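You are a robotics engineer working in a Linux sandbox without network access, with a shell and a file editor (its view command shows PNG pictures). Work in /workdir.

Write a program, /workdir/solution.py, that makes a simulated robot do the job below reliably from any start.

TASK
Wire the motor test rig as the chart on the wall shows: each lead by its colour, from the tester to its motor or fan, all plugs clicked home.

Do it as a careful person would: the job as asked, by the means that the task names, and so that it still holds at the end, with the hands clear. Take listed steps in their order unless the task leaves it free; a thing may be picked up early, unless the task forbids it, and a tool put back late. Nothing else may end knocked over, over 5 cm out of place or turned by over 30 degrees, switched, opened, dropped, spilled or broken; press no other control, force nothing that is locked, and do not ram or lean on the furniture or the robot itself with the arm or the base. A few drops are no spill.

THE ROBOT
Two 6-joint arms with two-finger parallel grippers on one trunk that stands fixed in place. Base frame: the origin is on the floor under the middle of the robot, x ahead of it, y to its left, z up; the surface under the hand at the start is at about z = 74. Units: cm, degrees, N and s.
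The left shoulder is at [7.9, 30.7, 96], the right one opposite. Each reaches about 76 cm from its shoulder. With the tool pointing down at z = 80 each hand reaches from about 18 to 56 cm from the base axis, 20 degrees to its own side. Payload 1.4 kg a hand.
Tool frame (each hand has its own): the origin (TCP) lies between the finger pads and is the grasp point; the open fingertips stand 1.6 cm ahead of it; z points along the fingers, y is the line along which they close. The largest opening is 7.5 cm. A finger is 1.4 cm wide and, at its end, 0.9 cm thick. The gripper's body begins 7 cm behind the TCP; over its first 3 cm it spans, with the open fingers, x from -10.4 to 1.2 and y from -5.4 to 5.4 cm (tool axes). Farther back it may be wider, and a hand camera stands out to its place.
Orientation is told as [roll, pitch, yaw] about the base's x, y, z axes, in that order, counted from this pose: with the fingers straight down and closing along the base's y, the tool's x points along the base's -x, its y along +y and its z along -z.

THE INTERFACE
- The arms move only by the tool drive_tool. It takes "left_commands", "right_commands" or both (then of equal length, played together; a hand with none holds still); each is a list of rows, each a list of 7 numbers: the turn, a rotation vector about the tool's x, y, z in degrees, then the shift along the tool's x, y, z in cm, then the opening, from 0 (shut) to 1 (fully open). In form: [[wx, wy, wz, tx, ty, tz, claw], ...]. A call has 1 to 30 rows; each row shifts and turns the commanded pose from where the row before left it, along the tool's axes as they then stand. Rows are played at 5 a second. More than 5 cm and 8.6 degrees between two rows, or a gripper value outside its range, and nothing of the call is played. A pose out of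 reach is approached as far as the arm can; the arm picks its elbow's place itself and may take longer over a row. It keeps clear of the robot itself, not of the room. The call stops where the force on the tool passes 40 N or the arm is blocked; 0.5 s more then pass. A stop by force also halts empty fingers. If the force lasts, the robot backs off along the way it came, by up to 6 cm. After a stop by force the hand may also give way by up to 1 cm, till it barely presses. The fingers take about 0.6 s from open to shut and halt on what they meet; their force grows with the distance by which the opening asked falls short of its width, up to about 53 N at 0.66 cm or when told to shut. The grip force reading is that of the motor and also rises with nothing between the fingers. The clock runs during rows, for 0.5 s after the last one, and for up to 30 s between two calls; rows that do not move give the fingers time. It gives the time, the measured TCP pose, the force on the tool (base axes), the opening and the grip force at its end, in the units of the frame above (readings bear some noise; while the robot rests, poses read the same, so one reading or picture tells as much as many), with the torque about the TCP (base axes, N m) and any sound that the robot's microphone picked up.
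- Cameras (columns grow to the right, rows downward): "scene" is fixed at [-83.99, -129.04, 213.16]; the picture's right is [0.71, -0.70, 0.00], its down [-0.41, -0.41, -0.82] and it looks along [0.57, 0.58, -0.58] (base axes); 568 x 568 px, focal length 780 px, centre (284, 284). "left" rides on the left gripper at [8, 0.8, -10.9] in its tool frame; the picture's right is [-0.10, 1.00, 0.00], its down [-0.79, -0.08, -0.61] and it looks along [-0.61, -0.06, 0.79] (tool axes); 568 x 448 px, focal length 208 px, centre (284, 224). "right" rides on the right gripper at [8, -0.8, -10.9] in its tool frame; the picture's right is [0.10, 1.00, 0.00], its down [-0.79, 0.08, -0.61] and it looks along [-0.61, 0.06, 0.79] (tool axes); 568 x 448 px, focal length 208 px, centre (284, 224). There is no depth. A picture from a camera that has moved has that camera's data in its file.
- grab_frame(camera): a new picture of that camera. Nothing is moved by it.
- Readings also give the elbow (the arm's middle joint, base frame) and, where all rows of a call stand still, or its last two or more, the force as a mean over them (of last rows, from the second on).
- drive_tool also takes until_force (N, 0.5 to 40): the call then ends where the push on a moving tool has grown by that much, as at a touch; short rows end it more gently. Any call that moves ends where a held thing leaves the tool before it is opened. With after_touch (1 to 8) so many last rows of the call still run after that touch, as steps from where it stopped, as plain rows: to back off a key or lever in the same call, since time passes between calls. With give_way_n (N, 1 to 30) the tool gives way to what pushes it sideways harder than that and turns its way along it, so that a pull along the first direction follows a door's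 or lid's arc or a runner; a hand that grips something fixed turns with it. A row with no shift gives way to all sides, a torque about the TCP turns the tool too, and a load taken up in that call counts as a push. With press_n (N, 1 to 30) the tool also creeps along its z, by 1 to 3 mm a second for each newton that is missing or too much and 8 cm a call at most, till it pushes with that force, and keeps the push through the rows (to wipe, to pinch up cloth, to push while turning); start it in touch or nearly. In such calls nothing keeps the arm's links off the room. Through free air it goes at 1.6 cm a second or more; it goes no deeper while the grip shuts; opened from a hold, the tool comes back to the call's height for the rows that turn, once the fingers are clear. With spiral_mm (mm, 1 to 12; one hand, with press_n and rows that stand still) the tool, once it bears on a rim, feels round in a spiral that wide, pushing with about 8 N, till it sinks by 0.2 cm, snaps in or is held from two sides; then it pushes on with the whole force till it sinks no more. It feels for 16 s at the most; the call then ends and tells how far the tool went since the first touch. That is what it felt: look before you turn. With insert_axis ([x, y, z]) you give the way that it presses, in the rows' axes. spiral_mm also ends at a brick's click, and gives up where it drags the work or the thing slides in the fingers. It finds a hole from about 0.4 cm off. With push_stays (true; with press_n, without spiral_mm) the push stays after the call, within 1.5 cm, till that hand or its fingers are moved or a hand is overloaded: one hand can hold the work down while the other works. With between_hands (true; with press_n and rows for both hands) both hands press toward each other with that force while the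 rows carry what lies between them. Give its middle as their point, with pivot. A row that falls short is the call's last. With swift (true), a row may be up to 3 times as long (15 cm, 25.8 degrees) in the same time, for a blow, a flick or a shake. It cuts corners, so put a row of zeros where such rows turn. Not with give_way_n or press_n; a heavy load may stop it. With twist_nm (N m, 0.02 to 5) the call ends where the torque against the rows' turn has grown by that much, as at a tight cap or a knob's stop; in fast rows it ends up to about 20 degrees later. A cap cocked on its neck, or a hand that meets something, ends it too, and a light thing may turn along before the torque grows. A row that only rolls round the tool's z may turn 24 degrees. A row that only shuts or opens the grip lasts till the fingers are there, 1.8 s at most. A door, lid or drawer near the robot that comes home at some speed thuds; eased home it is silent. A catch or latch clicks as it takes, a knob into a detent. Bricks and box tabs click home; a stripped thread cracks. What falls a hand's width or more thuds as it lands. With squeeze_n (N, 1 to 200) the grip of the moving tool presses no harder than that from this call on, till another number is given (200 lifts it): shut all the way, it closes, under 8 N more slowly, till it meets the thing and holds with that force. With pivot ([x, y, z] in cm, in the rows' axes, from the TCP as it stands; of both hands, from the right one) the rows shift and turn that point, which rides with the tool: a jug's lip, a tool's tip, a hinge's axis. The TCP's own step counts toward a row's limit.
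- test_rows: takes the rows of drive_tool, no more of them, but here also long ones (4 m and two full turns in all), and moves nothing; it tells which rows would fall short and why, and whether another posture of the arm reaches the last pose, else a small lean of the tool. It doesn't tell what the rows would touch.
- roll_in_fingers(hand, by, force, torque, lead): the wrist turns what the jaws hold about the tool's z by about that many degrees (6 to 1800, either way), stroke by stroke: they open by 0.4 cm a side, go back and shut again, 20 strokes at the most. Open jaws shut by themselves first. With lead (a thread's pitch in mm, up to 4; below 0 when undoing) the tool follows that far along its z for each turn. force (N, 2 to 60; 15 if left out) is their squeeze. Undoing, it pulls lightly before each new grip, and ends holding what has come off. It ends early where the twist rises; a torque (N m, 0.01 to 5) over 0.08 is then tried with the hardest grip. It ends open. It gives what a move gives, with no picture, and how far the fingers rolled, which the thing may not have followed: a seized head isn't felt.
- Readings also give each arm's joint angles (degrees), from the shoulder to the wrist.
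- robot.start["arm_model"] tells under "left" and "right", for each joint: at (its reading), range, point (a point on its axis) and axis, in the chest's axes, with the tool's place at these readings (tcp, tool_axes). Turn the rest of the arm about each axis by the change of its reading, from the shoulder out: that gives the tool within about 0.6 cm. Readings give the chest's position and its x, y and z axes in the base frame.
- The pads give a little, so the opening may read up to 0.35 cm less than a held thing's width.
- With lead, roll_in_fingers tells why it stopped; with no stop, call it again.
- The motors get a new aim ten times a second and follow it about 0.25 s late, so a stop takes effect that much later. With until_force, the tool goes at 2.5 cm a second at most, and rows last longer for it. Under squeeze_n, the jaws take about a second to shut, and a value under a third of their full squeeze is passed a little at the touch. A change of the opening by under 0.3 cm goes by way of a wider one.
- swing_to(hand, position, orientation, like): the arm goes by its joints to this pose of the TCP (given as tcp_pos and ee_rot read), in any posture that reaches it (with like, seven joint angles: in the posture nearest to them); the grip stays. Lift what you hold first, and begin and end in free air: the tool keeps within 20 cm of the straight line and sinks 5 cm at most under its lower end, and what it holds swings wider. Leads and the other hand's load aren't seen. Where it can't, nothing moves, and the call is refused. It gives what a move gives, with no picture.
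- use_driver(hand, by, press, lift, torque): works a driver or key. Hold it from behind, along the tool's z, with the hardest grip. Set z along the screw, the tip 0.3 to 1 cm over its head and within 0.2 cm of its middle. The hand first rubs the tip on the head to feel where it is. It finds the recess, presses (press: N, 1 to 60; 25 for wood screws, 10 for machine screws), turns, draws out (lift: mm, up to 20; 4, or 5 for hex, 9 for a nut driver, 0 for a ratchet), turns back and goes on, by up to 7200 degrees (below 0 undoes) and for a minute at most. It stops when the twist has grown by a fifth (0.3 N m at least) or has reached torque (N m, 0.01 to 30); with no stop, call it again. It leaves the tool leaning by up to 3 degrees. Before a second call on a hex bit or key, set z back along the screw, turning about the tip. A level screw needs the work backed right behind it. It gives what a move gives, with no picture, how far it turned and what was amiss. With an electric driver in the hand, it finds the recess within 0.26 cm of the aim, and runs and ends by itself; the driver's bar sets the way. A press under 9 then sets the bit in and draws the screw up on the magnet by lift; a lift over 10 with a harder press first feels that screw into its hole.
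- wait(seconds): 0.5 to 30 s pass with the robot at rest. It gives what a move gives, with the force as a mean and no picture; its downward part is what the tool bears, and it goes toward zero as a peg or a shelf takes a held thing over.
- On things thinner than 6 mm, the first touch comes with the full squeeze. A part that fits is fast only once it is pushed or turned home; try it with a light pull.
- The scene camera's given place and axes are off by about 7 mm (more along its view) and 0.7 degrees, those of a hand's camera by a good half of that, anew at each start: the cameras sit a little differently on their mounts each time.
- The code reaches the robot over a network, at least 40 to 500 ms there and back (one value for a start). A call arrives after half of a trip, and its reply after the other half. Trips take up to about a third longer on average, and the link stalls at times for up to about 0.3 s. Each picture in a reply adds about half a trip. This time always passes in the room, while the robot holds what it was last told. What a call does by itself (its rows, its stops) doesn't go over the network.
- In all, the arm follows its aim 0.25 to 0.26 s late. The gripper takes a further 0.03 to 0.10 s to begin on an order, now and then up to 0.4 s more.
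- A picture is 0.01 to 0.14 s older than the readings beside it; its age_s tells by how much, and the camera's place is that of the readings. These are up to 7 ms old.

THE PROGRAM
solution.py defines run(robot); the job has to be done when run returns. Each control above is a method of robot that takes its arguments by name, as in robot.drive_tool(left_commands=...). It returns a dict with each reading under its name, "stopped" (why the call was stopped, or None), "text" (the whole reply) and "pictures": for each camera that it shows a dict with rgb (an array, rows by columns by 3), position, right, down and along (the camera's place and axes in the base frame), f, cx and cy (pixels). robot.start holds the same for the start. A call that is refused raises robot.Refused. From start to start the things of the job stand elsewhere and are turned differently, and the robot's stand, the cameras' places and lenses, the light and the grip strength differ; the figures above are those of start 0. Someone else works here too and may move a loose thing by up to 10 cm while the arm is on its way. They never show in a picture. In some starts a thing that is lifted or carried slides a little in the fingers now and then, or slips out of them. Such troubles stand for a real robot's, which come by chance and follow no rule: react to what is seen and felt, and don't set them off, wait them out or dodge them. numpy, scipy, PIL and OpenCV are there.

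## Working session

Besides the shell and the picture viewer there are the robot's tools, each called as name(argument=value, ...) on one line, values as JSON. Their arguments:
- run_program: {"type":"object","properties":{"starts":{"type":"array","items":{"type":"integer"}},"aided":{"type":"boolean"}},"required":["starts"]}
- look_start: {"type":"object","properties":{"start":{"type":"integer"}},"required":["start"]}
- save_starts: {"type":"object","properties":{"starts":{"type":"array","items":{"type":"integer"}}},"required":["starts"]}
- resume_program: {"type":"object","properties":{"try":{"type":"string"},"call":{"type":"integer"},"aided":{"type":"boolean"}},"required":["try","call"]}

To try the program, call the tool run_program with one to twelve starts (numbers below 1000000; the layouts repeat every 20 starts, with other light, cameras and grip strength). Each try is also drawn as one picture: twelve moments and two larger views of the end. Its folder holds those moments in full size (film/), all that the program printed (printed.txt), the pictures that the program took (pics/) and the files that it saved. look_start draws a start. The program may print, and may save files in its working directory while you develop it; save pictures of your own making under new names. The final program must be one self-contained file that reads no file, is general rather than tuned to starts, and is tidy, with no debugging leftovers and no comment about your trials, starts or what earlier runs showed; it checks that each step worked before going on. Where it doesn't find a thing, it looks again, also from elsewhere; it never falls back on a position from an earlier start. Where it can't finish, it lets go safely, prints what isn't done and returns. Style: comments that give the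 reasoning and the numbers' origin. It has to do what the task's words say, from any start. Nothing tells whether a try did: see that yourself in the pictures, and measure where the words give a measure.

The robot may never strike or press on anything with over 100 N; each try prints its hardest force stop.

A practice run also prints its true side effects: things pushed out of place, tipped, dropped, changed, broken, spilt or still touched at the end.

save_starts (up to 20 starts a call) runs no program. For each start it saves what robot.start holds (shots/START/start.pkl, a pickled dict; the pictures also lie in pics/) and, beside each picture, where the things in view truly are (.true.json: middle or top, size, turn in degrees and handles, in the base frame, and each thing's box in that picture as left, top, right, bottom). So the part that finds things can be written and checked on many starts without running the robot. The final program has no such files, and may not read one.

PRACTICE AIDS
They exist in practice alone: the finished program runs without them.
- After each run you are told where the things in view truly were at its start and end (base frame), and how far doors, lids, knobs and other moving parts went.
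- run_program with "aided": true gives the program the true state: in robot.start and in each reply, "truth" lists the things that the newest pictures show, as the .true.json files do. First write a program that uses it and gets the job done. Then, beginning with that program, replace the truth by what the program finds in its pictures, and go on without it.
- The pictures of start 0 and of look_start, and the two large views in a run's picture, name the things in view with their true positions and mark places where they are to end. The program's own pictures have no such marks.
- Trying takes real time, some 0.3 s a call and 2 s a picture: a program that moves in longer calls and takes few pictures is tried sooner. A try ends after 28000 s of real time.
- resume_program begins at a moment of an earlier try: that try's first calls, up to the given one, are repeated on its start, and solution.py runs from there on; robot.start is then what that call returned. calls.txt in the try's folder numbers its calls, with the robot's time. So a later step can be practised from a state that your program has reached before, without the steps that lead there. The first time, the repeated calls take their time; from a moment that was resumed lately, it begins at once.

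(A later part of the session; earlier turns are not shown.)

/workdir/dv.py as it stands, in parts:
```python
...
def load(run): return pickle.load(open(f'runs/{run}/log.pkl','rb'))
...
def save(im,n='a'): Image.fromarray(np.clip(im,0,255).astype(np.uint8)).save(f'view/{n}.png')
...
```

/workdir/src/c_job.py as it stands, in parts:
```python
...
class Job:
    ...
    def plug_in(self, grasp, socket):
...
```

```bash
cd /workdir && cat ld.py && python3 - <<'EOF'
import json,glob
for s in range(20):
    f=glob.glob(f'shots/{s}/pics/*scene.true.json')
    d=json.load(open(f[0]))
    if s==0: print(json.dumps(d)[:2500])
    d = d if isinstance(d,list) else d.get('things',d)
    names={}
    for t in d:
        names.setdefault(t['name'],[]).append(t)
    print(s, {k:[round(x,1) for x in (v[0].get('centre') or v[0].get('top'))]+[v[0].get('yaw')] for k,v in names.items() if 'plug' not in k and 'lead' not in k})
EOF
```

```text
exec(open('src/a_vision.py').read()); exec(open('src/b_arm.py').read()); exec(open('src/c_job.py').read())
from dv import *
import glob,os
np.set_printoptions(suppress=True, linewidth=200, precision=2)
def views(run):
    L=load(run); out=[]
    for side in ('left','right'):
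        pics=sorted(glob.glob(f'runs/{run}/pics/*_{side}.png'),key=lambda f:int(os.path.basename(f).split('_')[0]))[1:]
        G=[l for l in L if l['name']=='grab_frame' and l['kw']['camera']==side]
        for f,g in zip(pics,G):
            if 'cam' in g: out.append((g['n'],f,g))
    return sorted(out,key=lambda a:a[0])
def mkview(f,g):
    j=json.load(open(f[:-4]+'.json')) if os.path.exists(f[:-4]+'.json') else {}
    v=View(dict(rgb=np.array(Image.open(f).convert('RGB')),f=g.get('f',j.get('f',207.9)),cx=g.get('cx',284),cy=g.get('cy',224)),g['cam']); tool=g['tool']
    for s in (1, -1): v.cover(apply(tool, (np.array(FINGER_HULL) + (0, g['width'] / 2, 0)) * (1, s, 1)))
    v.cover(apply(tool,PALM_HULL)); v.located=g['located']
    return v
{"time_s": 0.0, "things": [{"name": "red lead", "centre": [28.6, -24.0, 74.4], "corners": [[21.5, -23.8, 74.5], [21.8, -27.4, 74.6], [38.4, -25.3, 74.6], [36.1, -19.3, 74.6]], "top_z": 74.6, "box": [284, 348, 330, 382]}, {"name": "red plug", "centre": [37.9, -19.1, 74.6], "size": [1.6, 1.2, 3.9], "yaw": -83.0, "tilt": 90, "foot_top_z": [74.0, 75.2], "box": [307, 340, 318, 349]}, {"name": "red plug", "centre": [40.2, -25.1, 74.6], "size": [1.6, 1.2, 3.9], "yaw": -84.0, "tilt": 90, "foot_top_z": [74.0, 75.2], "box": [329, 346, 339, 356]}, {"name": "green lead", "centre": [26.5, 14.6, 74.3], "corners": [[19.1, 14.8, 74.2], [34.3, 9.6, 74.6], [35.8, 14.6, 74.6], [20.7, 18.2, 74.2]], "top_z": 74.6, "box": [190, 295, 232, 316]}, {"name": "green plug", "centre": [37.4, 14.2, 74.6], "size": [1.6, 1.2, 3.9], "yaw": -106.0, "tilt": 90, "foot_top_z": [74.0, 75.2], "box": [224, 290, 236, 298]}, {"name": "green plug", "centre": [36.0, 9.2, 74.6], "size": [1.6, 1.2, 3.9], "yaw": -106.0, "tilt": 90, "foot_top_z": [74.0, 75.2], "box": [231, 299, 244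, 307]}, {"name": "blue lead", "centre": [28.0, -28.3, 74.4], "corners": [[21.1, -26.8, 74.2], [34.6, -34.9, 74.6], [36.9, -30.4, 74.6], [23.6, -22.9, 74.3]], "top_z": 74.6, "box": [290, 365, 347, 388]}, {"name": "blue plug", "centre": [38.4, -31.3, 74.6], "size": [1.6, 1.2, 3.9], "yaw": -120.0, "tilt": 89, "foot_top_z": [74.0, 75.2], "box": [340, 361, 354, 369]}, {"name": "blue plug", "centre": [36.1, -35.8, 74.6], "size": [1.6, 1.2, 3.9], "yaw": -119.0, "tilt": 90, "foot_top_z": [74.0, 75.2], "box": [346, 373, 361, 381]}, {"name": "yellow lead", "centre": [36.0, -1.2, 74.3], "corners": [[28.7, -0.7, 74.2], [29.9, -5.0, 74.2], [45.0, -2.1, 74.6], [44.4, 3.0, 74.6]], "top_z": 74.6, "box": [241, 307, 286, 333]}, {"name": "yellow plug", "centre": [46.1, 3.4, 74.6], "size": [1.6, 1.2, 3.9], "yaw": -79.0, "tilt": 90, "foot_top_z": [74.0, 75.2]}, {"name": "yellow plug", "centre": [46.7, -1.8, 74.6], "size": [1.6, 1.2, 3.9], "yaw": -79.0, "tilt": 90, "foot_top_z": [74.0, 75.2], "box": [285, 299, 295, 308]}, {"name": "white lead", "centre": [34.0, -8.9, 74.4], "corners": [[26.7, -9.6, 74.2], [42.5, -12.9, 74.6], [42.8, -8.5, 74.6], [27.6, -6.0, 74.5]], "top_z": 74.6, "box": [275, 319, 307, 341]}, {"name": "white plug", "centre": [44.5, -9.0, 74.6], "size": [1.6, 1.2, 3.9], "yaw": -106.0, "tilt": 90, "foot_top_z": [74.0, 75.2], "box": [296, 314, 309, 322]}, {"name": "white plug", "centre": [44.2, -13.3, 74.6], "size": [1.6, 1.2, 3.9], 
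0 {}
1 {}
2 {}
3 {}
4 {}
5 {}
6 {}
7 {}
8 {}
9 {}
10 {}
11 {'folded orange t-shirt': [19.0, -56.6, 77.1, -89.0]}
12 {}
13 {}
14 {'folded orange t-shirt': [19.0, -56.6, 77.1, -89.0]}
15 {}
16 {}
17 {}
18 {}
19 {}
```

View /workdir/shots/13/pics/000_scene.png

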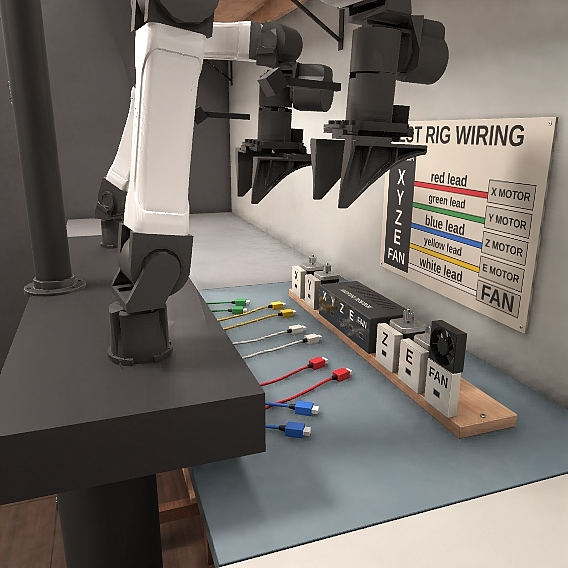

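```bash
cd /workdir && python3 - <<'EOF'
import json,glob,pickle,numpy as np
for s in range(20):
    f=glob.glob(f'shots/{s}/pics/*.true.json')
    P={}
    for g in f:
        for t in json.load(open(g))['things']:
            if 'plug' in t['name']: P[(t['name'][0],tuple(t['centre'][:2]))]=t['yaw']+90
    st=pickle.load(open(f'shots/{s}/start.pkl','rb'))
    sc=st['pictures']['scene']
    print(s, np.round(sc['position'],0), np.round(st['left_tcp_pos'],0), ' '.join('%s(%.0f,%.0f,%.0f)'%(k[0],*k[1],v) for k,v in sorted(P.items(), key=lambda a:-a[0][1][1])))
EOF
for r in runs/01*; do echo $r $(grep -h "^rig" $r/printed.txt | cut -c1-40); done | tail -30
```

```text
0 [ -84. -129.  213.] [ 30.  40. 100.] g(37,14,-16) g(36,9,-16) y(46,3,11) y(47,-2,11) w(44,-9,-16) w(44,-13,-16) r(38,-19,7) r(40,-25,6) b(38,-31,-30) b(36,-36,-29)
1 [ 14. -72. 120.] [ 26.  46. 103.] g(43,29,27) g(44,25,24) y(45,19,6) y(45,14,3) w(39,3,36) w(42,-1,36) r(36,-9,33) b(45,-12,6) r(39,-13,33) b(46,-17,6)
2 [ 23. -72. 125.] [ 26.  46. 102.] g(44,28,-28) g(42,23,-28) y(44,12,19) y(46,7,19) w(40,5,11) w(41,-0,11) r(44,-9,4) b(37,-11,8) r(45,-14,4) b(38,-16,10)
3 [ 24.  69. 112.] [ 27.   2. 100.] g(40,14,20) g(42,9,21) y(42,2,-19) y(39,-3,-17) w(35,-5,-5) w(34,-11,-5) r(33,-16,32) r(35,-20,32) b(33,-32,1) b(33,-37,1)
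4 [  6.  -2. 171.] [ 29.  16. 100.] g(45,30,10) g(46,25,10) y(46,15,-30) y(44,10,-30) w(45,5,-27) w(43,0,-27) r(45,-10,19) r(47,-15,20) b(38,-16,8) b(38,-21,5)
5 [  5. -70. 136.] [ 31.  12. 100.] y(42,18,-4) g(26,17,-2) y(42,12,-4) g(25,12,-1) w(41,8,-11) w(40,3,-11) r(36,-7,9) r(36,-12,8) b(41,-20,-21) b(40,-25,-23)
6 [ 19.  73. 112.] [ 26.   8. 100.] g(39,17,4) g(39,13,10) y(40,7,-23) y(38,2,-23) r(32,-4,8) w(40,-4,-17) w(38,-9,-12) r(32,-10,5) b(36,-27,12) b(37,-32,12)
7 [ 22. -61. 153.] [ 26.   7. 100.] g(39,25,15) g(41,20,15) y(35,10,-27) y(33,5,-27) w(38,1,3) w(38,-4,3) r(40,-12,-7) r(39,-17,-7) b(32,-22,-27) b(30,-26,-27)
8 [ 10.  49. 165.] [ 30.  40. 100.] y(45,10,14) g(34,6,20) y(46,4,14) g(35,1,20) w(47,-5,-15) w(46,-10,-15) r(37,-16,27) r(40,-20,32) b(36,-26,-7) b(35,-31,-4)
9 [ -14. -113.  189.] [ 26.  46. 103.] g(38,23,22) g(40,18,21) y(41,14,3) y(42,9,1) r(38,-7,22) w(46,-8,4) r(40,-12,24) w(46,-13,4) b(39,-21,-14) b(38,-26,-16)
10 [ -11. -129.  176.] [ 26.   9. 103.] g(38,24,-8) g(38,19,-8) y(38,15,-9) y(37,10,-9) w(40,0,17) w(41,-5,19) r(37,-10,-35) r(34,-14,-38) b(41,-16,-13) b(40,-21,-13)
11 [ -2.  87. 159.] [ 30.  16. 100.] g(35,23,-12) g(34,18,-11) y(41,12,-21) y(39,7,-20) w(46,-3,-6) w(45,-8,-6) r(38,-10,0) r(38,-15,0) b(43,-20,2) b(43,-25,2)
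12 [  3.  -6. 177.] [28. 43. 99.] g(38,23,-16) g(37,18,-16) y(41,8,8) y(42,2,7) w(42,-1,-4) w(42,-7,-4) r(40,-13,-22) r(38,-18,-22) b(35,-26,-38) b(32,-30,-38)
13 [  2. -86. 110.] [ 27.   2. 100.] g(30,16,-22) y(36,12,4) g(28,12,-22) y(36,7,4) w(35,-2,11) w(36,-7,11) r(33,-17,20) r(35,-22,20) b(26,-29,-33) b(23,-33,-33)
14 [  9. -50. 166.] [ 26.  46. 100.] g(43,30,9) g(44,25,9) y(40,12,9) y(41,7,9) w(44,2,-3) w(44,-3,-3) r(47,-10,-9) r(46,-16,-9) b(42,-24,-7)
15 [ 26.  69. 134.] [ 26.   8. 100.] g(38,24,5) g(39,19,5) y(33,8,11) y(32,2,7) w(38,-1,-22) w(37,-6,-21) r(41,-14,-36) r(38,-18,-36) b(34,-25,-21) b(32,-30,-21)
16 [ 17. -71. 125.] [ 26.  46. 100.] g(40,24,-24) g(38,19,-24) y(40,15,-10) y(39,10,-10) w(45,3,13) w(44,-3,13) r(45,-8,-1) r(44,-12,-4) b(39,-16,-14) b(38,-21,-18)
17 [ 21. -76. 136.] [ 31.  12. 100.] g(27,23,-5) g(26,18,-5) y(34,16,18) y(35,11,18) w(35,4,7) w(36,-1,7) r(35,-9,18) r(37,-14,18) b(36,-24,16) b(37,-29,16)
18 [ 13. -62. 142.] [ 29.  16. 100.] g(37,25,20) g(39,20,20) y(40,12,10) y(41,7,10) w(47,3,7) r(36,-0,-10) w(47,-2,7) r(35,-5,-11) b(39,-11,-9) b(38,-16,-9)
19 [ 18. -79. 116.] [ 31.  12. 100.] g(32,24,-9) g(31,19,-9) y(36,12,-31) w(42,8,5) y(33,7,-31) w(43,3,5) r(37,-6,6) r(38,-11,6) b(27,-12,-10) b(26,-17,-10)
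runs/010_start1 rig [52.53 0.63 78.05 -0.36] real 35 cp
runs/011_start1 rig [52.42 0.5 77.91 -0.58] real 1451
runs/012_start1 rig [52.44 0.95 78.13 -0.06] real 30 cp
runs/012_start2 rig [50.29 2.09 78.08 1.25] real 30 cp
runs/012_start4 rig [50.95 1.03 78.07 -0.17] real 28 cp
runs/013_start1 rig [52.33 0.41 77.86 -0.67] real 2618
runs/013_start2 rig [49.78 2.83 78.54 2.17] real 1505
runs/013_start4 rig [50.41 1.51 78.17 0.89] real 1376
runs/014_start2 rig [49.21 2.47 78.56 1.71] real 591 c
runs/014_start4 rig [50.06 1.5 78.37 0.69] real 585 c
runs/015_start0 rig [50.44 -9.51 78.19 -1.2 ] real 2466
runs/015_start1 rig [52.29 0.5 77.91 -0.65] real 2331
runs/015_start10 rig [45.67 1.83 78.33 1.49] real 2371
runs/015_start13 rig [39.96 -8.7 78.32 0.06] real 3898
runs/015_start18 rig [50.99 0.5 78.3 -0.87] real 2124
runs/015_start4 rig [50.63 1.44 78.16 0.42] real 1938
runs/015_start5 rig [45.76 2.14 78.05 1.54] real 1892
runs/015_start6 rig [47.42 -2.03 77.99 2.39] real 1047
```

```bash
cd /workdir && python3 - <<'EOF'
from PIL import Image
im=Image.new('RGB',(5*380,4*380))
for s in range(20):
    a=Image.open(f'shots/{s}/pics/000_scene.png').resize((380,380))
    im.paste(a,((s%5)*380,(s//5)*380))
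im.save('view/a.png')
EOF
```

```text
(no output)
```

View /workdir/view/a.png

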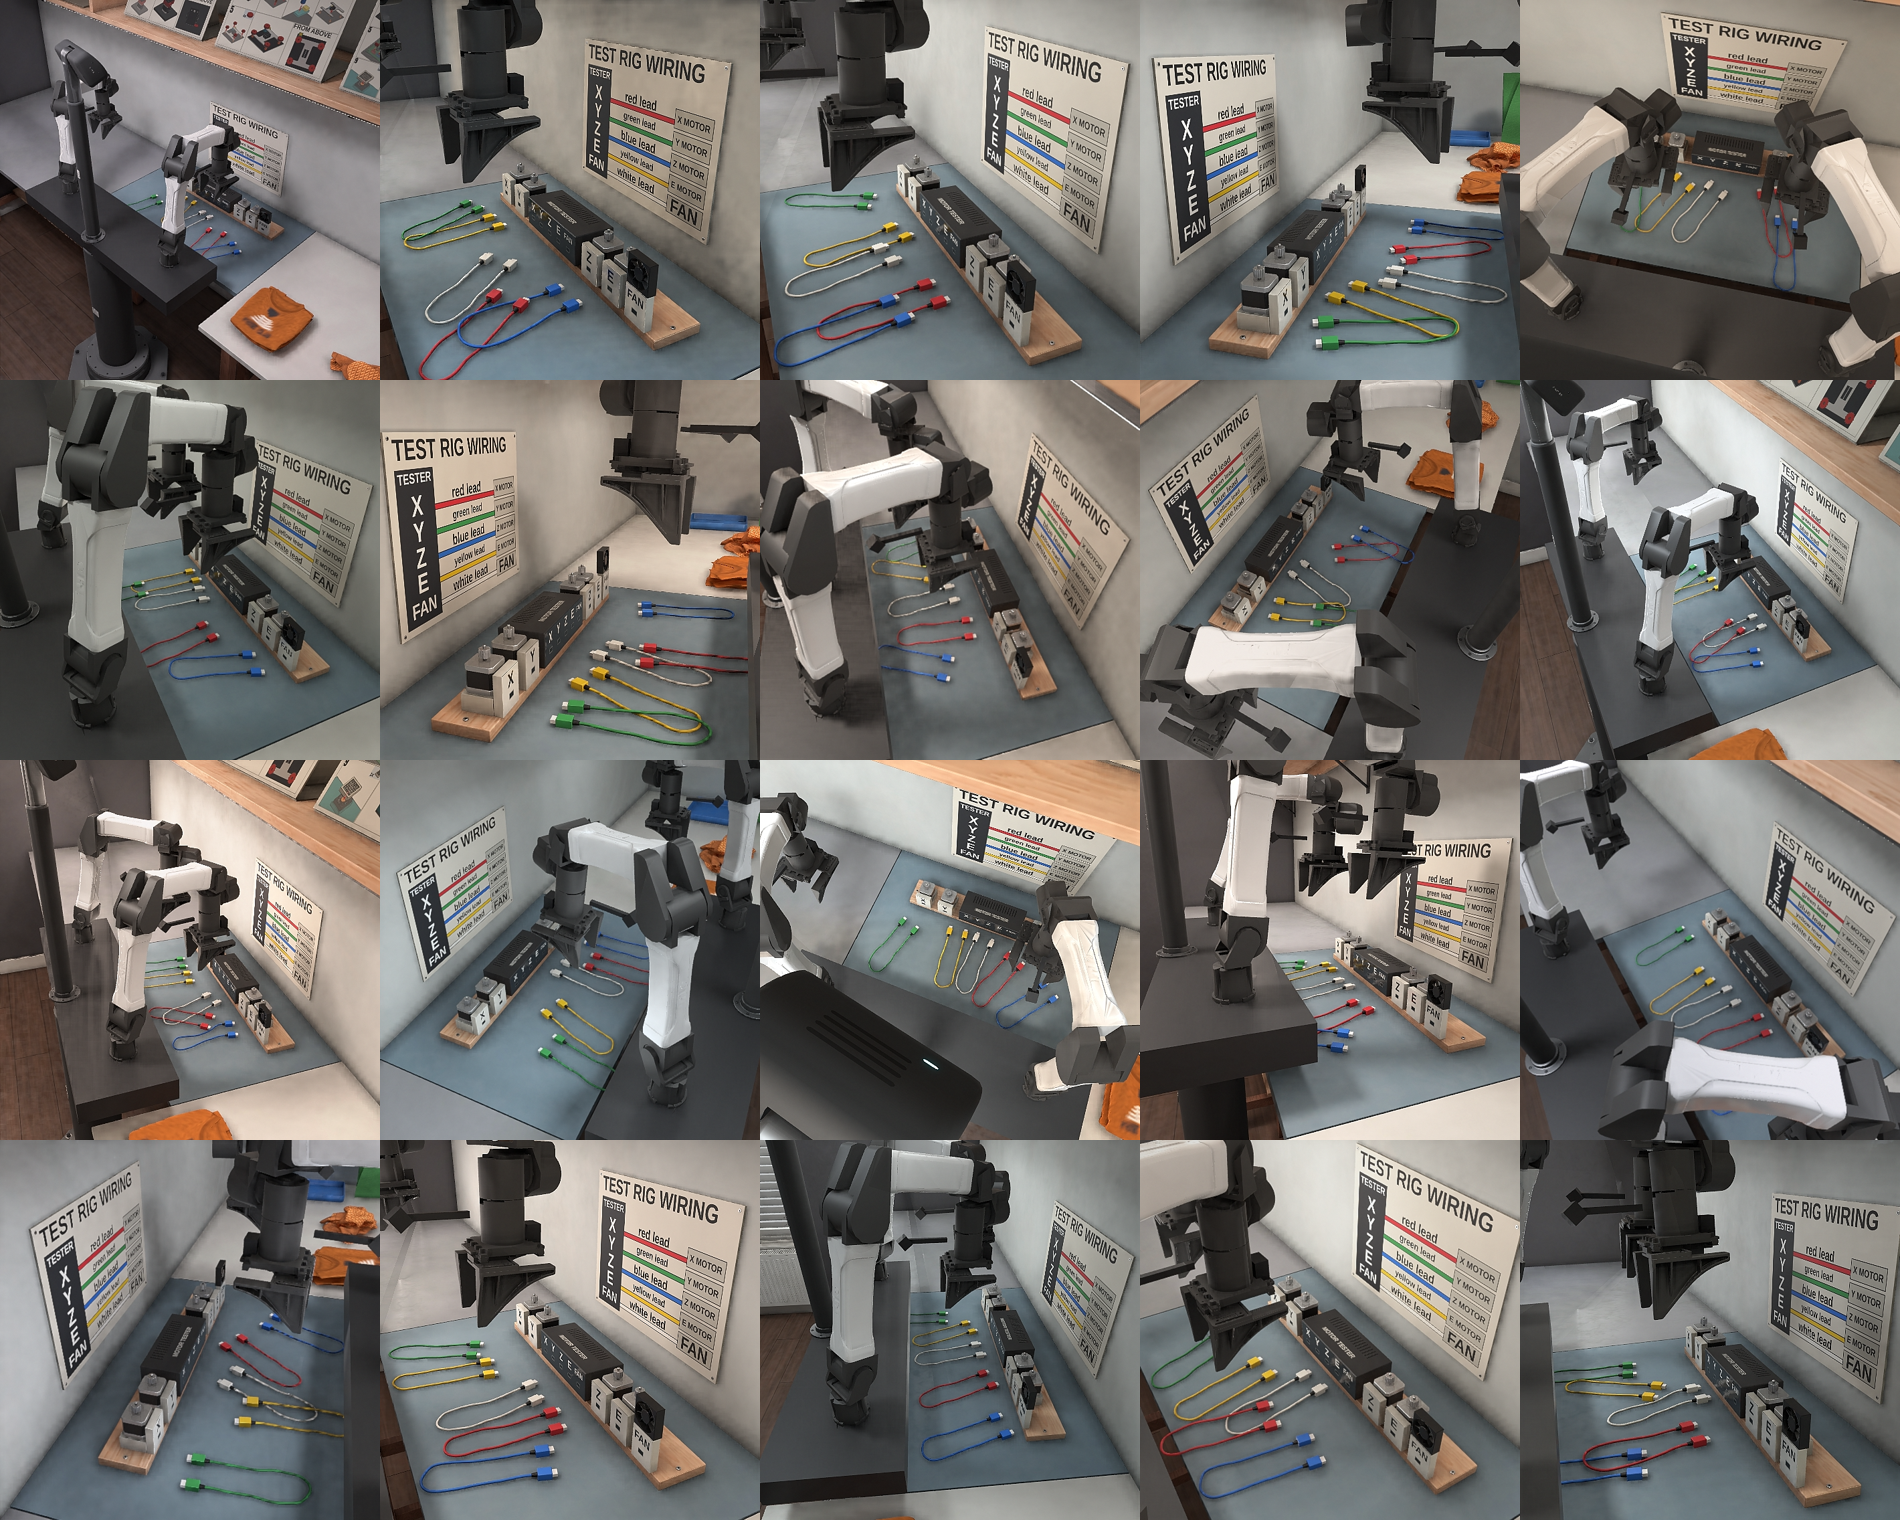

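```bash
cd /workdir && cat > lf.sh <<'EOF'
#!/bin/bash
grep -E "^#|lead:|plan|press ->|heard: (pop|thud)|blocked|force on" runs/$1/printed.txt | sed -E 's/, \{.*//; s/, set\(\)//; s/ +/ /g; s/\[ /[/g; s/ lean/ l/; s/ back [-0-9.]+//; s/ turn 0//; s/([0-9])\.[0-9]*/\1/g; s/survey -> //; s/ s0//; s/ t[0-9]+ / /; s/ tip.*//; s/ \(the readings.*//' | cut -c1-${2:-110} | awk '{ if ($0 ~ /press -> True/) {printf " OK"} else if ($0 ~ /press -> False/) {printf " no"} else if ($0 ~ /plan ->/) {sub(/.*plan -> /,""); printf "\nPLAN %s", $0} else if ($0 ~ /lead:/) {sub(/.*lead:/,""); printf " !!%s", $0} else if ($0 ~ /^ #/) {printf " {%s}", $0} else {printf "\n  %s", $0} }'; echo
EOF
./lf.sh 015_start0 | head -70; echo =====; ./lf.sh 015_start1 | head -70
```

```text
PLAN (('blue', -35)
  #13 shift <right blue [-14 -27 -3] [-0 -0 -30] l 20> -37
  #30 shift <right blue [-8 -22 -3] [-1 -1 35] l 20> -32
PLAN (('green', 38)
  #55 shift <left green [-13 23 -3] [0 -2 -19] l 20> 40
  #72 shift <left green [-15 20 -3] [0 -1 -49] l 20> 35
PLAN (('yellow', 22)
  #98 shift <right yellow [-4 12 -3] [1 -2 10] l 40> 24
  #121 shift <left yellow [-4 7 -3 ] [1 -2 -23] l 40> 19
PLAN (('red', 7)
  #143 shift <right red [-14 -13 -4] [-3 2 55] l 20> 9
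  #164 shift <right red [-7 -18 -3] [0 -0 -35] l 20> 4
PLAN (('blue', -35)
  #187 shift <right blue [-13 -19 -2] [5 -1 -70 ] l 20> -37
  #206 shift <right blue [-6 -13 -3 ] [-2 -1 45] l 20> -32
PLAN (('yellow', 0)
  #233 shift <right yellow [-8 19 -3] [2 -0 9] l 40> -2
  #252 shift <right yellow [-9 18 -3] [-2 -0 48] l 20> 2
PLAN (('red', None)
  #279 plug_in <right red [-13 -7 -3] [2 -0 95] l 50> ('tester', 'X') no no no no !! the plug didn't click home
PLAN (('red', None)
  #365 shift <right red [-4 10 -3 ] [87 2 54] l 40> 7
  #382 shift <right red [-7 6 -3] [89 1 54] l 20> 7
  #403 plug_in <right red [-8 8 -3] [-3 0 30] l 50> ('tester', 'X') OK
  #429 plug_in <right red [-7 -8 -4 ] [1 0 -58 ] l 50> ('load', 'X') OK
PLAN (('blue', -35)
  #465 shift <right blue [-14 -9 -3] [3 1 -101] l -18> -37
  #489 shift <right blue [-10 4 -3 ] [-3 2 119] l 20> -32 { #499 heard: pop, pop}
  #504 inspect
PLAN (('red', -22)
  #524 tug <right red [-12 -34 -3] [0 0 48] l 30> [-4 -5 -0 ] !! the cable isn't where it was
PLAN (('red', -22)
  #540 tug <right red [-8 -24 -3] [0 0 -31] l 30> [-6 3 0 ]
PLAN (('red', None)
  #561 plug_in <right red [-11 -24 -3 ] [-2 -4 -48] l 50> ('tester', 'X') OK
  #587 shift <right red [-8 -15 -3] [93 -1 -45] l 40> -7
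  #604 plug_in <right red [-4 -6 -3] [2 -2 -39] l 50> ('load', 'X') OK
PLAN (('white', None))
  #640 plug_in <right white [-8 -11 -3] [1 -2 -38] l 50> ('tester', 'FAN') !! the fingers rest on something
PLAN (('white', None))
  #664 plug_in <right white [-7 -9 -3] [0 -3 -47] l 50> ('tester', 'FAN') OK
  #690 plug_in <right white [-5 -13 -3] [0 -2 -13] l 50> ('load', 'FAN') OK
PLAN (('yellow', None)
  #720 plug_in <right yellow [-9 -1 -3] [2 -0 -23] l 50> ('load', 'E') no no no no !! the plug didn't click home
PLAN (('green', None)
  #790 plug_in <left green [-5 34 -3] [-1 -0 14 ] l 50> ('load', 'Y') OK
  #816 shift <left green [-10 32 -3] [88 -1 51] l 20> 24
  #833 plug_in <left green [-10 24 -3] [-3 -1 45 ] l 50> ('tester', 'Y') no no no no !! the plug didn't click home
PLAN (('green', None)
  #911 plug_in <left green [-8 2 -3] [0 4 -62] l 50> ('tester', 'Y') OK
PLAN (('yellow', None)
  #941 plug_in <right yellow [-6 -21 -3] [2 -2 -6] l 50> ('load', 'E') OK
  #965 plug_in <right yellow [-7 -2 -3] [-1 -1 44] l 50> ('tester', 'E') OK
PLAN (('blue', None)
  #992 plug_in <right blue [-9 -32 -3] [1 -1 -86] l 50> ('load', 'Z') OK
  #1016 tug <right blue [-20 -30 -3] [0 0 89] l -10> [0 7 0 ]
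  #1027 tug <right blue [-20 -23 -3] [0 0 -87] l 30> [-0 6 0 ]
  #1038 tug <right blue [-20 -17 -3] [0 0 -85] l 10> [-0 6 0 ]
  #1049 tug <right blue [-20 -13 -3] [0 0 79] l 30> [1 6 0 ]
  #1060 tug <right blue [-20 -11 -3] [0 0 67] l 30> [2 6 0 ]
  #1071 tug <right blue [-20 -9 -3] [0 0 58] l 30> [3 5 0 ]
  #1082 tug <right blue [-19 -7 -3] [0 0 52] l 30> [4 5 0 ]
  #1093 tug <right blue [-19 -5 -3] [0 0 44] l -10> [4 4 0 ]
  #1104 tug <right blue [-17 -4 -3] [0 0 37] l 10> [5 4 0 ]
  #1115 tug <right blue [-14 -2 -3] [0 0 27] l 30> [6 3 0 ]
  #1126 tug <right blue [-13 -0 -3] [0 0 30] l 30> [6 3 0 ]
  #1137 shift <right blue [-19 0 -3] [-2 1 142] l 0> 0
  #1155 plug_in <right blue [-20 -0 -3] [-3 0 81] l 50> ('tester', 'Z') !! the fingers didn't close on the plug alone
PLAN (('blue', None)
=====

PLAN (('blue', -35)
  #16 shift <right blue [-5 -18 -3] [-1 -2 5] l 40> -37
  #35 shift <right blue [-6 -17 -3] [-3 -1 41] l 20> -32
PLAN (('white', -3)
  #58 shift <right white [-9 -2 -3] [-1 -1 37] l 20> -5
PLAN (('white', -22)
  #83 shift <right white [-6 -5 -3] [-2 -2 19] l 20> -24
  #102 shift <right white [-11 -2 -3] [-2 -1 54] l 20> -19
PLAN (('red', 3)
  #127 shift <right red [-15 -10 -3] [-0 -0 32] l 20> 5
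  #146 shift <right red [-10 -11 -3] [2 -2 -38] l 20> 0
PLAN (('white', None)
  #171 plug_in <right white [-9 -23 -3] [-3 -1 -43] l 50> ('load', 'FAN') OK
  #195 plug_in <right white [-5 -19 -3] [-1 -2 16] l 50> ('tester', 'FAN') no no no no !! the plug didn't click home
PLAN (('white', None)
  #278 tug <right white [-9 -9 -3] [0 0 54] l 30> [-4 -5 -0 ]
  #291 shift <right white [-7 -15 -3 ] [88 -2 -179] l 20 turn 180> -7 !! the plug isn't as it was
PLAN (('white', None)
  #302 tug <right white [-13 -15 -3] [0 0 55] l 30> [-3 -5 -0 ]
  #313 shift <right white [-7 -19 -3] [89 -3 138] l 20 turn 180> -11 !! the plug isn't as it was
PLAN (('white', None)
  #324 tug <right white [-16 -21 -3] [0 0 16] l -10> [-6 -1 -0 ]
  #335 tug <right white [-22 -25 -3] [0 0 -78] l 10> [1 -6 -0 ]
  #346 shift <right white [-18 -27 -2] [97 -5 29] l 20> -19 !! the plug isn't as it was
PLAN (('white', None)
  #359 shift <right white [-18 -27 -2] [96 -5 28] l 0> -19 !! the fingers didn't close on the plug alone
PLAN (('white', None)
  #379 shift <right white [-18 -27 -2] [96 -7 28] l 40> -19 !! the plug isn't as it was
PLAN (('white', None)
  #392 tug <right white [-19 -34 -3] [0 0 -77] l 30> [1 -6 -0 ]
  #403 plug_in <right white [-19 -32 -1] [0 -4 60] l 50> ('tester', 'FAN') !! the plug isn't as it was
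PLAN (('yellow', None)
  #418 plug_in <right yellow [-5 13 -3] [2 -1 4] l 50> ('tester', 'E') OK
  #448 tug <left yellow [-11 16 -3] [0 0 47] l 30> [-4 -5 -0 ]
  #460 plug_in <right yellow [-11 15 -3] [-5 -2 41] l 50> ('load', 'E') !! the plug slipped out
PLAN (('yellow', None)
  #482 plug_in <right yellow [-15 18 -3] [-1 -2 70] l 50> ('load', 'E') OK
PLAN (('green', 29)
  #522 tug <left green [-17 18 -3] [0 0 41] l 10> [-5 -4 -0 ]
PLAN (('green', 29)
  #542 tug <right green [-14 13 -3] [0 0 44] l 30> [-4 -4 -0 ]
PLAN (('green', 29)
  #564 tug <left green [-21 15 -3] [0 0 44] l -10> [-4 -4 -0 ]
PLAN (('green', 29)
  #585 shift <left green [-21 15 -3] [-2 -0 45] l 20> 31
  #604 tug <left green [-19 19 -3] [0 0 -48] l 10> [-4 5 0 ]
PLAN (('green', 29)
  #625 tug <left green [-21 22 -3] [0 0 -45] l -10> [-4 4 0 ] !! the fingers didn't close on the cable alone
PLAN (('white', None)
  #644 plug_in <right white [-19 -32 -1] [-0 -4 61 ] l 50> ('tester', 'FAN') !! the plug isn't as it was
PLAN (('green', 29)
  #660 shift <left green [-18 20 -4 ] [2 3 -40] l 20> 26
PLAN (('red', None)
  #687 plug_in <left red [-9 4 -3] [1 -0 8] l 50> ('load', 'X') OK
  #718 plug_in <left red [-7 3 -3] [1 -2 -55] l 50> ('tester', 'X') OK
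PLAN (('blue', None)
  #753 tug <right blue [-19 -41 -3] [0 0 17] l -10> [-4 -1 -0 ]
  #764 plug_in <right blue [-10 -33 -3 ] [-2 -0 15] l 50> ('load', 'Z') { #790 stopped in row 10 (right hand): the arm was blocked (hand on something outside); the commanded pose is n} no { #804 stopped in row 10 (right hand): the arm was blocked; the commanded pose is now the measured one} no { #818 stopped in row 10 (right hand): the arm was blocked; the commanded pose is now the measured one} no { #832 stopped in row 10 (right hand): the arm was blocked; the commanded pose is now the measured one} no !! the plug didn't click home
PLAN (('blue', None)
  #852 plug_in <right blue [-10 -17 -2] [6 -8 -1] l 50> ('load', 'Z') { #874 stopped in row 6 (right hand): the arm was blocked (hand on something outside); the commanded pose is no} no { #888 stopped in row 6 (right hand): the arm was blocked (hand on something outside); the commanded pose is no} no { #902 stopped in row 6 (right hand): the arm was blocked (hand on something outside); the commanded pose is no} no { #916 stopped in row 6 (right hand): the arm was blocked (hand on something outside); the commanded pose is no} no !! the plug didn't click home
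PLAN (('blue', None)
  #938 plug_in <right blue [-5 -14 -3] [1 5 7] l 50> ('load', 'Z') OK
  #963 tug <right blue [-15 -27 -3] [0 0 -50] l 30> [-4 5 0 ] { #967 stopped in row 2 (right hand): the force on the tool passed its limit at 40 N}
  #975 plug_in <right blue [-16 -27 -3] [3 -0 -62] l 50> ('tester', 'Z') OK
PLAN (('green', None)
  #1005 plug_in <left green [-8 25 -3 ] [-0 -0 9] l 50> ('tester', 'Y') OK
  #1031 plug_in <left green [-8 26 -3] [-2 -0 53] l 50> ('load', 'Y') { #1053 stopped in row 10 (left hand): the arm was blocked; the commanded pose is now the measured one} no { #1067 stopped in row 11 (left hand): the arm was blocked (hand on something outside); the commanded pose is n} no { #1081 stopped in row 8 (left hand): the arm was blocked; the commanded pose is now the measured one} no { #1095 stopped in row 11 (left hand): the arm was blocked; the commanded pose is now the measured one} no !! the plug didn't click home
PLAN (('green', None)
  #1111 plug_in <left green [-8 14 -3] [-1 5 14] l 50> ('load', 'Y') OK
```

```bash
cd /workdir && awk '/^#279 /,/^#365 /' runs/015_start0/printed.txt | cut -c1-210 | sed -E 's/ +/ /g' | head -40; echo; awk '/^#764 /,/^#852 /' runs/015_start1/printed.txt | cut -c1-210 | sed -E 's/ +/ /g' | head -30
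```

```text
#279 t408 plug_in <right red [-13.67 -7.58 -3.12] [ 2.2 -0.7 95.3] s0.48 lean 50.0 back 1.8 turn 0> ('tester', 'X')
 #281 look r ok tool [-13.09 -9.34 4.07] [ -1.1 -48.6 96. ] corr [ 0.34 0.13 -0.05] [-0.9 -0.7 -0. ]
 #281 follow red [-13.73 -7.04 -3.35] [ 6.7 -4.7 95.8] s0.69 share 0.67 rel [-2.36 -0.4 7.42] TRUE [37.3, -16.4, 75.1] yaw -80 tilt 95
 #281 follow red [-13.7 -7.18 -3.28] [ 6.2 -4.4 95.6] s0.68 share 0.66 rel [-2.21 -0.39 7.35] TRUE [37.3, -16.4, 75.1] yaw -80 tilt 95
 #283 follow red [-13.75 -7. -3.18] [ 6.9 -4.5 95.4] s0.74 share 0.52 rel [-2.09 -0.22 2.9 ] TRUE [37.3, -16.4, 75.1] yaw -80 tilt 95
 #285 follow red [-13.71 -7.06 -3.15] [ 7.2 -4.8 94.6] s0.70 share 0.52 rel [-1.77 -0.02 1.28] TRUE [37.3, -16.4, 75.1] yaw -80 tilt 95
 #287 pick -> held [-0.03 0. -0.26] [0. 0.1 0. ] width 1.48
 #288 arc -> top 20 end [-4.1 7.41 2. ] [0. 0. 0.]
 #291 check_hold -> held [-0.05 0.05 -0.41] [-0.1 0.2 0.1] plug [-4.06 7.53 1.64] [-0.2 -0.3 0.4] TRUE [46.3, -1.3, 79.9] yaw 182 tilt 97
 #293 check_hold -> held [-0.05 0.05 -0.4 ] [-0.3 0.1 0.2] plug [-3.02 7.44 0.32] [-0.3 -0.5 0.5] TRUE [47.3, -1.4, 78.6] yaw 182 tilt 97
 #295 check_hold -> held [-0.05 0.05 -0.4 ] [-0.1 0.1 0.2] plug [-2.51 7.37 0.29] [ 0.1 -0.2 -0.1] TRUE [47.8, -1.4, 78.5] yaw 181 tilt 97
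 #303 press -> False tip [ 0.57 7.43 -0.39]
 #305 check_hold -> held [-0.05 0.05 -0.4 ] [-0.3 0.2 0.3] plug [-3.44 6.81 -0.08] [-0.6 0. -0.2] TRUE [46.9, -2.0, 78.2] yaw 181 tilt 97
 #307 check_hold -> held [-0.05 0.04 -0.41] [-0.3 0.2 0.3] plug [-3.13 7.32 0.77] [-0.3 0. -0.2] TRUE [47.2, -1.5, 79.0] yaw 181 tilt 97
 #309 check_hold -> held [-0.05 0.05 -0.4 ] [-0.2 0.2 0.4] plug [-2.78 7.82 0.72] [ 0.6 -0.1 0.3] TRUE [47.6, -1.0, 78.9] yaw 181 tilt 97
 #317 press -> False tip [1.01 7.61 0.15]
 #319 check_hold -> held [-0.05 0.06 -0.4 ] [-0.2 0.2 0. ] plug [-3.45 6.91 0.03] [-0.5 0.3 -0.6] TRUE [46.8, -1.9, 78.1] yaw 181 tilt 86
 #321 check_hold -> held [-0.05 0.06 -0.42] [-0.3 0.8 0.2] plug [-3.08 7.79 0.64] [0.3 0. 0.1] TRUE [47.2, -1.0, 78.7] yaw 181 tilt 87
 #323 check_hold -> held [-0.05 0.06 -0.42] [-0.3 0.8 0.3] plug [-2.81 7.98 0.56] [ 0. -0.1 0.4] TRUE [47.5, -0.8, 78.6] yaw 182 tilt 87
 #331 press -> False tip [0.99 7.66 0.13]
 #333 check_hold -> held [-0.04 0.06 -0.47] [-0.1 0.8 0.2] plug [-3.31 7.02 0.2 ] [-0.2 -0. -0.1] TRUE [46.9, -1.8, 78.3] yaw 181 tilt 86
 #335 check_hold -> held [-0.04 0.06 -0.47] [-0.3 0.7 0.3] plug [-3.29 7.08 0.36] [-0.2 -0.1 0. ] TRUE [46.9, -1.8, 78.5] yaw 181 tilt 86
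 #337 check_hold -> held [-0.04 0.05 -0.47] [-0.4 0.8 0.6] plug [-2.55 7.36 0.71] [ 0. -0.3 0.3] TRUE [47.7, -1.5, 78.8] yaw 181 tilt 86
 #345 press -> False tip [1.08 7.56 0.24]
red lead: the plug didn't click home
 #347 arc -> top 14 end [-8.8 7.7 -3.25] [-0. -0. 0.]
 #364 survey -> 5 views r(-8,-8,-68 SIDE s0.5) r(-4,11,55 SIDE s0.2) g(-8,39,17 s0.4) g(-5,34,14 s0.3) b(-19,-12,-73 s0.7) b(-13,-11,-68 s0.5) y(-9,-2,-17 s0.4) y(-8,3,-14 s0.2) w(-10,-12,-33 s0.4)
 #364 plan -> (('red', None), {('blue', 'white'), ('red', 'blue'), ('blue', 'yellow')})
#365 t558 shift <right red [-4.5 10.87 -3.7 ] [87. 2.1 54.7] s0.18 lean 40 back 0.9 turn 0> 7.41

#764 t1223 plug_in <right blue [-10.15 -33.84 -3.5 ] [-2. -0.6 15.7] s0.44 lean 50.0 back 1.8 turn 0> ('load', 'Z')
 #766 follow blue [-10.1 -33.83 -3.58] [ 0.4 -1.2 16.3] s0.67 share 0.93 rel [-1.9 -0.22 7.67] TRUE [41.0, -32.4, 74.6] yaw 18 tilt 90
 #766 follow blue [-10.12 -33.84 -3.57] [ 0.3 -1.1 16.3] s0.66 share 0.93 rel [-1.88 -0.22 7.66] TRUE [41.0, -32.4, 74.6] yaw 18 tilt 90
 #768 follow blue [-10.01 -33.81 -3.53] [ 1.4 -1. 16.8] s0.57 share 0.88 rel [-1.94 -0.08 2.46] TRUE [41.0, -32.4, 74.6] yaw 18 tilt 90
 #770 follow blue [ -9.9 -33.73 -3.51] [ 0.9 -1.1 17.6] s0.61 share 0.79 rel [-2.01 0.04 0.91] TRUE [41.0, -32.4, 74.6] yaw 18 tilt 90
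 #772 follow blue [ -9.83 -33.73 -3.51] [ 0.5 -1.1 16.7] s0.61 share 0.78 rel [-2.06 0.02 0.91] TRUE [41.0, -32.4, 74.6] yaw 18 tilt 90
 #774 follow blue [ -9.74 -33.7 -3.5 ] [ 0.6 -1.2 17.1] s0.61 share 0.78 rel [-2.1 0.02 0.91] TRUE [41.0, -32.4, 74.6] yaw 18 tilt 90
 #776 pick -> held [0.31 0. 0.13] [ 0. -0.4 0. ] width 1.44
 #777 arc -> top 23 end [ -4.1 -14.76 2. ] [0. 0. 0.]
 #779 check_hold -> held [0.3 0.05 0.05] [ 0.9 -0.4 0.1] plug [ -4.53 -14.95 1.83] [-0.1 -0.4 0.6] TRUE [45.8, -13.7, 79.9] yaw 2 tilt 89
 #781 check_hold -> held [0.3 0.06 0.03] [ 1. -0.5 0. ] plug [ -3.03 -14.59 0.24] [-0.1 -0.2 0.4] TRUE [47.2, -13.4, 78.3] yaw 2 tilt 89
 #783 check_hold -> held [0.3 0.06 0.05] [ 0.6 -0.5 -0.1] plug [ -2.5 -14.75 0.36] [-0.4 -0.2 -0.3] TRUE [47.8, -13.5, 78.4] yaw 1 tilt 89
 #790 stopped in row 10 (right hand): the arm was blocked (hand on something outside); the commanded pose is now the measured one
 #791 press -> False tip [ 1.27 -14.87 0.09]
 #793 check_hold -> held [0.31 0.05 0.01] [-0. -0.2 0. ] plug [ -2.96 -15.06 0.48] [-1. -1.6 -0.6] TRUE [47.4, -13.8, 78.6] yaw 1 tilt 90
 #795 check_hold -> held [0.31 0.04 0.23] [-0.1 -0.8 -0.2] plug [ -3.18 -14.64 0.9 ] [-0.2 -1.1 -0.2] TRUE [47.1, -13.4, 78.7] yaw 1 tilt 89
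 #797 check_hold -> held [ 0.29 0.05 -0.19] [-0.1 -0.3 -0.3] plug [ -2.46 -14.55 0.38] [ 0.3 0.6 -0.2] TRUE [47.8, -13.3, 78.7] yaw 1 tilt 88
 #804 stopped in row 10 (right hand): the arm was blocked; the commanded pose is now the measured one
 #805 press -> False tip [ 0.87 -14.6 0.14]
 #807 check_hold -> held [0.31 0.03 0.08] [ 0.2 -0.4 -0. ] plug [ -2.96 -15.06 0.87] [-0. -2. -0.7] TRUE [47.3, -13.8, 78.8] yaw 1 tilt 87
 #809 check_hold -> held [0.29 0.06 0.14] [-0.4 -1.1 0. ] plug [ -3.02 -14.56 0.87] [-0.5 -1.2 -0.3] TRUE [47.2, -13.3, 78.7] yaw 1 tilt 85
 #811 check_hold -> held [0.31 0.04 0.11] [-0. -0.5 -0.3] plug [ -2.78 -14.31 0.35] [0.4 0.8 0. ] TRUE [47.5, -13.1, 78.2] yaw 2 tilt 84
 #818 stopped in row 10 (right hand): the arm was blocked; the commanded pose is now the measured one
 #819 press -> False tip [ 0.7 -14.4 -0. ]
 #821 check_hold -> held [0.29 0.06 0.11] [-0.2 -0.7 0.1] plug [ -2.73 -14.76 0.84] [ 0.4 -2.4 -0.2] TRUE [47.5, -13.5, 78.7] yaw 1 tilt 87
 #823 check_hold -> held [0.32 0.04 0.1 ] [-0.1 -0.4 0.4] plug [ -3.17 -14.79 0.49] [-0. -0.2 0.3] TRUE [47.1, -13.5, 78.4] yaw 1 tilt 85
 #825 check_hold -> held [0.31 0.03 0.44] [ 0.3 -0.4 0.3] plug [ -2.56 -15. 1.08] [ 0.6 -0.2 -0.2] TRUE [47.7, -13.7, 78.6] yaw 1 tilt 85
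 #832 stopped in row 10 (right hand): the arm was blocked; the commanded pose is now the measured one
 #833 press -> False tip [ 0.68 -15.08 -0.12]
blue lead: the plug didn't click home
```

```bash
cd /workdir && cat sv.py; cat ih.py | head -40; for s in 0 1 4 5 6 10 13 18; do echo $s $(./lf.sh 015_start$s | grep -c "plug_in.* OK") first $(./lf.sh 015_start$s | grep -c ") OK") fail4 $(./lf.sh 015_start$s | grep -c "didn't click") shifts $(./lf.sh 015_start$s | grep -c " shift ") tugs $(./lf.sh 015_start$s | grep -c " tug "); done; for s in 0 1 4 5 6 10 13 18; do ./lf.sh 015_start$s | grep "didn't click" | sed -E "s/\{[^}]*blocked[^}]*\}/B/g; s/\{[^}]*\}/F/g; s/^/$s/"; done
```

```text
# usage: sv.py run crop scale n1 n2 ... : show looks, upright
import sys
exec(open('ld.py').read())
run,crop,sc=sys.argv[1:4]; ns=list(map(int,sys.argv[4:])); sc=float(sc)
V={n:(f,g) for n,f,g in views(run)}
ims=[]
for n in ns:
    f,g=V[n]; im=np.array(Image.open(f).convert('RGB'))
    if crop!='-':
        x0,y0,x1,y1=map(int,crop.split(',')); im=im[y0:y1,x0:x1]
    im=up(im[::-1,::-1],sc); cv2.putText(im,str(n),(3,14),0,0.5,(255,255,0),1); ims.append(im)
save(tile(ims,max(1,1600//ims[0].shape[1])))
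import sys
exec(open('ld.py').read())
ims=[]
for spec in sys.argv[1:]:
    run,n=spec.split(':'); V={k:(f,g) for k,f,g in views(run)}; f,g=V[int(n)]; v=mkview(f,g)
    T=g['tool']@g['held']; c=v.pixels(T[:3,3]).round().astype(int); S=6; R=32
    im=v.rgb[c[1]-R:c[1]+R,c[0]-R:c[0]+R]; im=cv2.resize(im,None,fx=S,fy=S,interpolation=cv2.INTER_CUBIC)
    im=(255*(im/255.)**.7).astype(np.uint8)
    for p in plug_edges(v,T):
        q=(v.pixels(apply(T,p)).mean(0)-(c-R)+.5)*S; cv2.circle(im,tuple(q.round().astype(int)),1,(255,0,255),-1)
    im=im[::-1,::-1].copy(); cv2.putText(im,spec[4:],(3,14),0,.5,(255,255,0),1); ims.append(im)
save(tile(ims,4))
0 11 first 11 fail4 3 shifts 19 tugs 15
1 9 first 9 fail4 4 shifts 14 tugs 16
4 11 first 10 fail4 0 shifts 24 tugs 4
5 11 first 9 fail4 2 shifts 10 tugs 6
6 10 first 10 fail4 1 shifts 7 tugs 0
10 8 first 8 fail4 1 shifts 38 tugs 6
13 1 first 1 fail4 1 shifts 69 tugs 4
18 9 first 8 fail4 6 shifts 14 tugs 3
0  #279 plug_in <right red [-13 -7 -3] [2 -0 95] l 50> ('tester', 'X') no no no no !! the plug didn't click home
0  #720 plug_in <right yellow [-9 -1 -3] [2 -0 -23] l 50> ('load', 'E') no no no no !! the plug didn't click home
0  #833 plug_in <left green [-10 24 -3] [-3 -1 45 ] l 50> ('tester', 'Y') no no no no !! the plug didn't click home
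1  #195 plug_in <right white [-5 -19 -3] [-1 -2 16] l 50> ('tester', 'FAN') no no no no !! the plug didn't click home
1  #764 plug_in <right blue [-10 -33 -3 ] [-2 -0 15] l 50> ('load', 'Z') B no B no B no B no !! the plug didn't click home
1  #852 plug_in <right blue [-10 -17 -2] [6 -8 -1] l 50> ('load', 'Z') B no B no B no B no !! the plug didn't click home
1  #1031 plug_in <left green [-8 26 -3] [-2 -0 53] l 50> ('load', 'Y') B no B no B no B no !! the plug didn't click home
5  #237 plug_in <right white [-8 -22 -3] [-0 -2 -12] l 50> ('load', 'FAN') no no no no !! the plug didn't click home
5  #520 plug_in <left green [-9 30 -3 ] [-2 -1 49] l 50> ('tester', 'Y') no no no no !! the plug didn't click home
6  #298 plug_in <right blue [-8 -32 -3] [-2 -1 -6] l 50> ('load', 'Z') B no B no B no B no !! the plug didn't click home
10  #305 plug_in <right red [-10 -27 -3 ] [-3 0 59] l 50> ('tester', 'X') F no no no no !! the plug didn't click home
13  #2056 plug_in <right blue [-3 -37 -3] [-1 -2 5] l 50> ('load', 'Z') B no B no B no B no !! the plug didn't click home
18  #350 plug_in <left red [-7 22 -3] [-1 -0 42] l 50> ('load', 'X') B no B no B no B no !! the plug didn't click home
18  #430 plug_in <left red [-8 22 -3 ] [-3 -1 44] l 50> ('load', 'X') B no B no B no B no !! the plug didn't click home
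18  #527 plug_in <left red [-8 21 -3] [-2 -1 37] l 50> ('load', 'X') B no B no B no B no !! the plug didn't click home
18  #614 plug_in <left red [-12 18 -3 ] [-3 -1 54] l 50> ('load', 'X') B no B no B no B no !! the plug didn't click home
18  #711 plug_in <left red [-8 21 -3] [-1 1 35 ] l 50> ('load', 'X') B no B no B no B no !! the plug didn't click home
18  #861 plug_in <left green [-10 27 -3] [-3 -0 73] l 50> ('tester', 'Y') no no B no no !! the plug didn't click home
```

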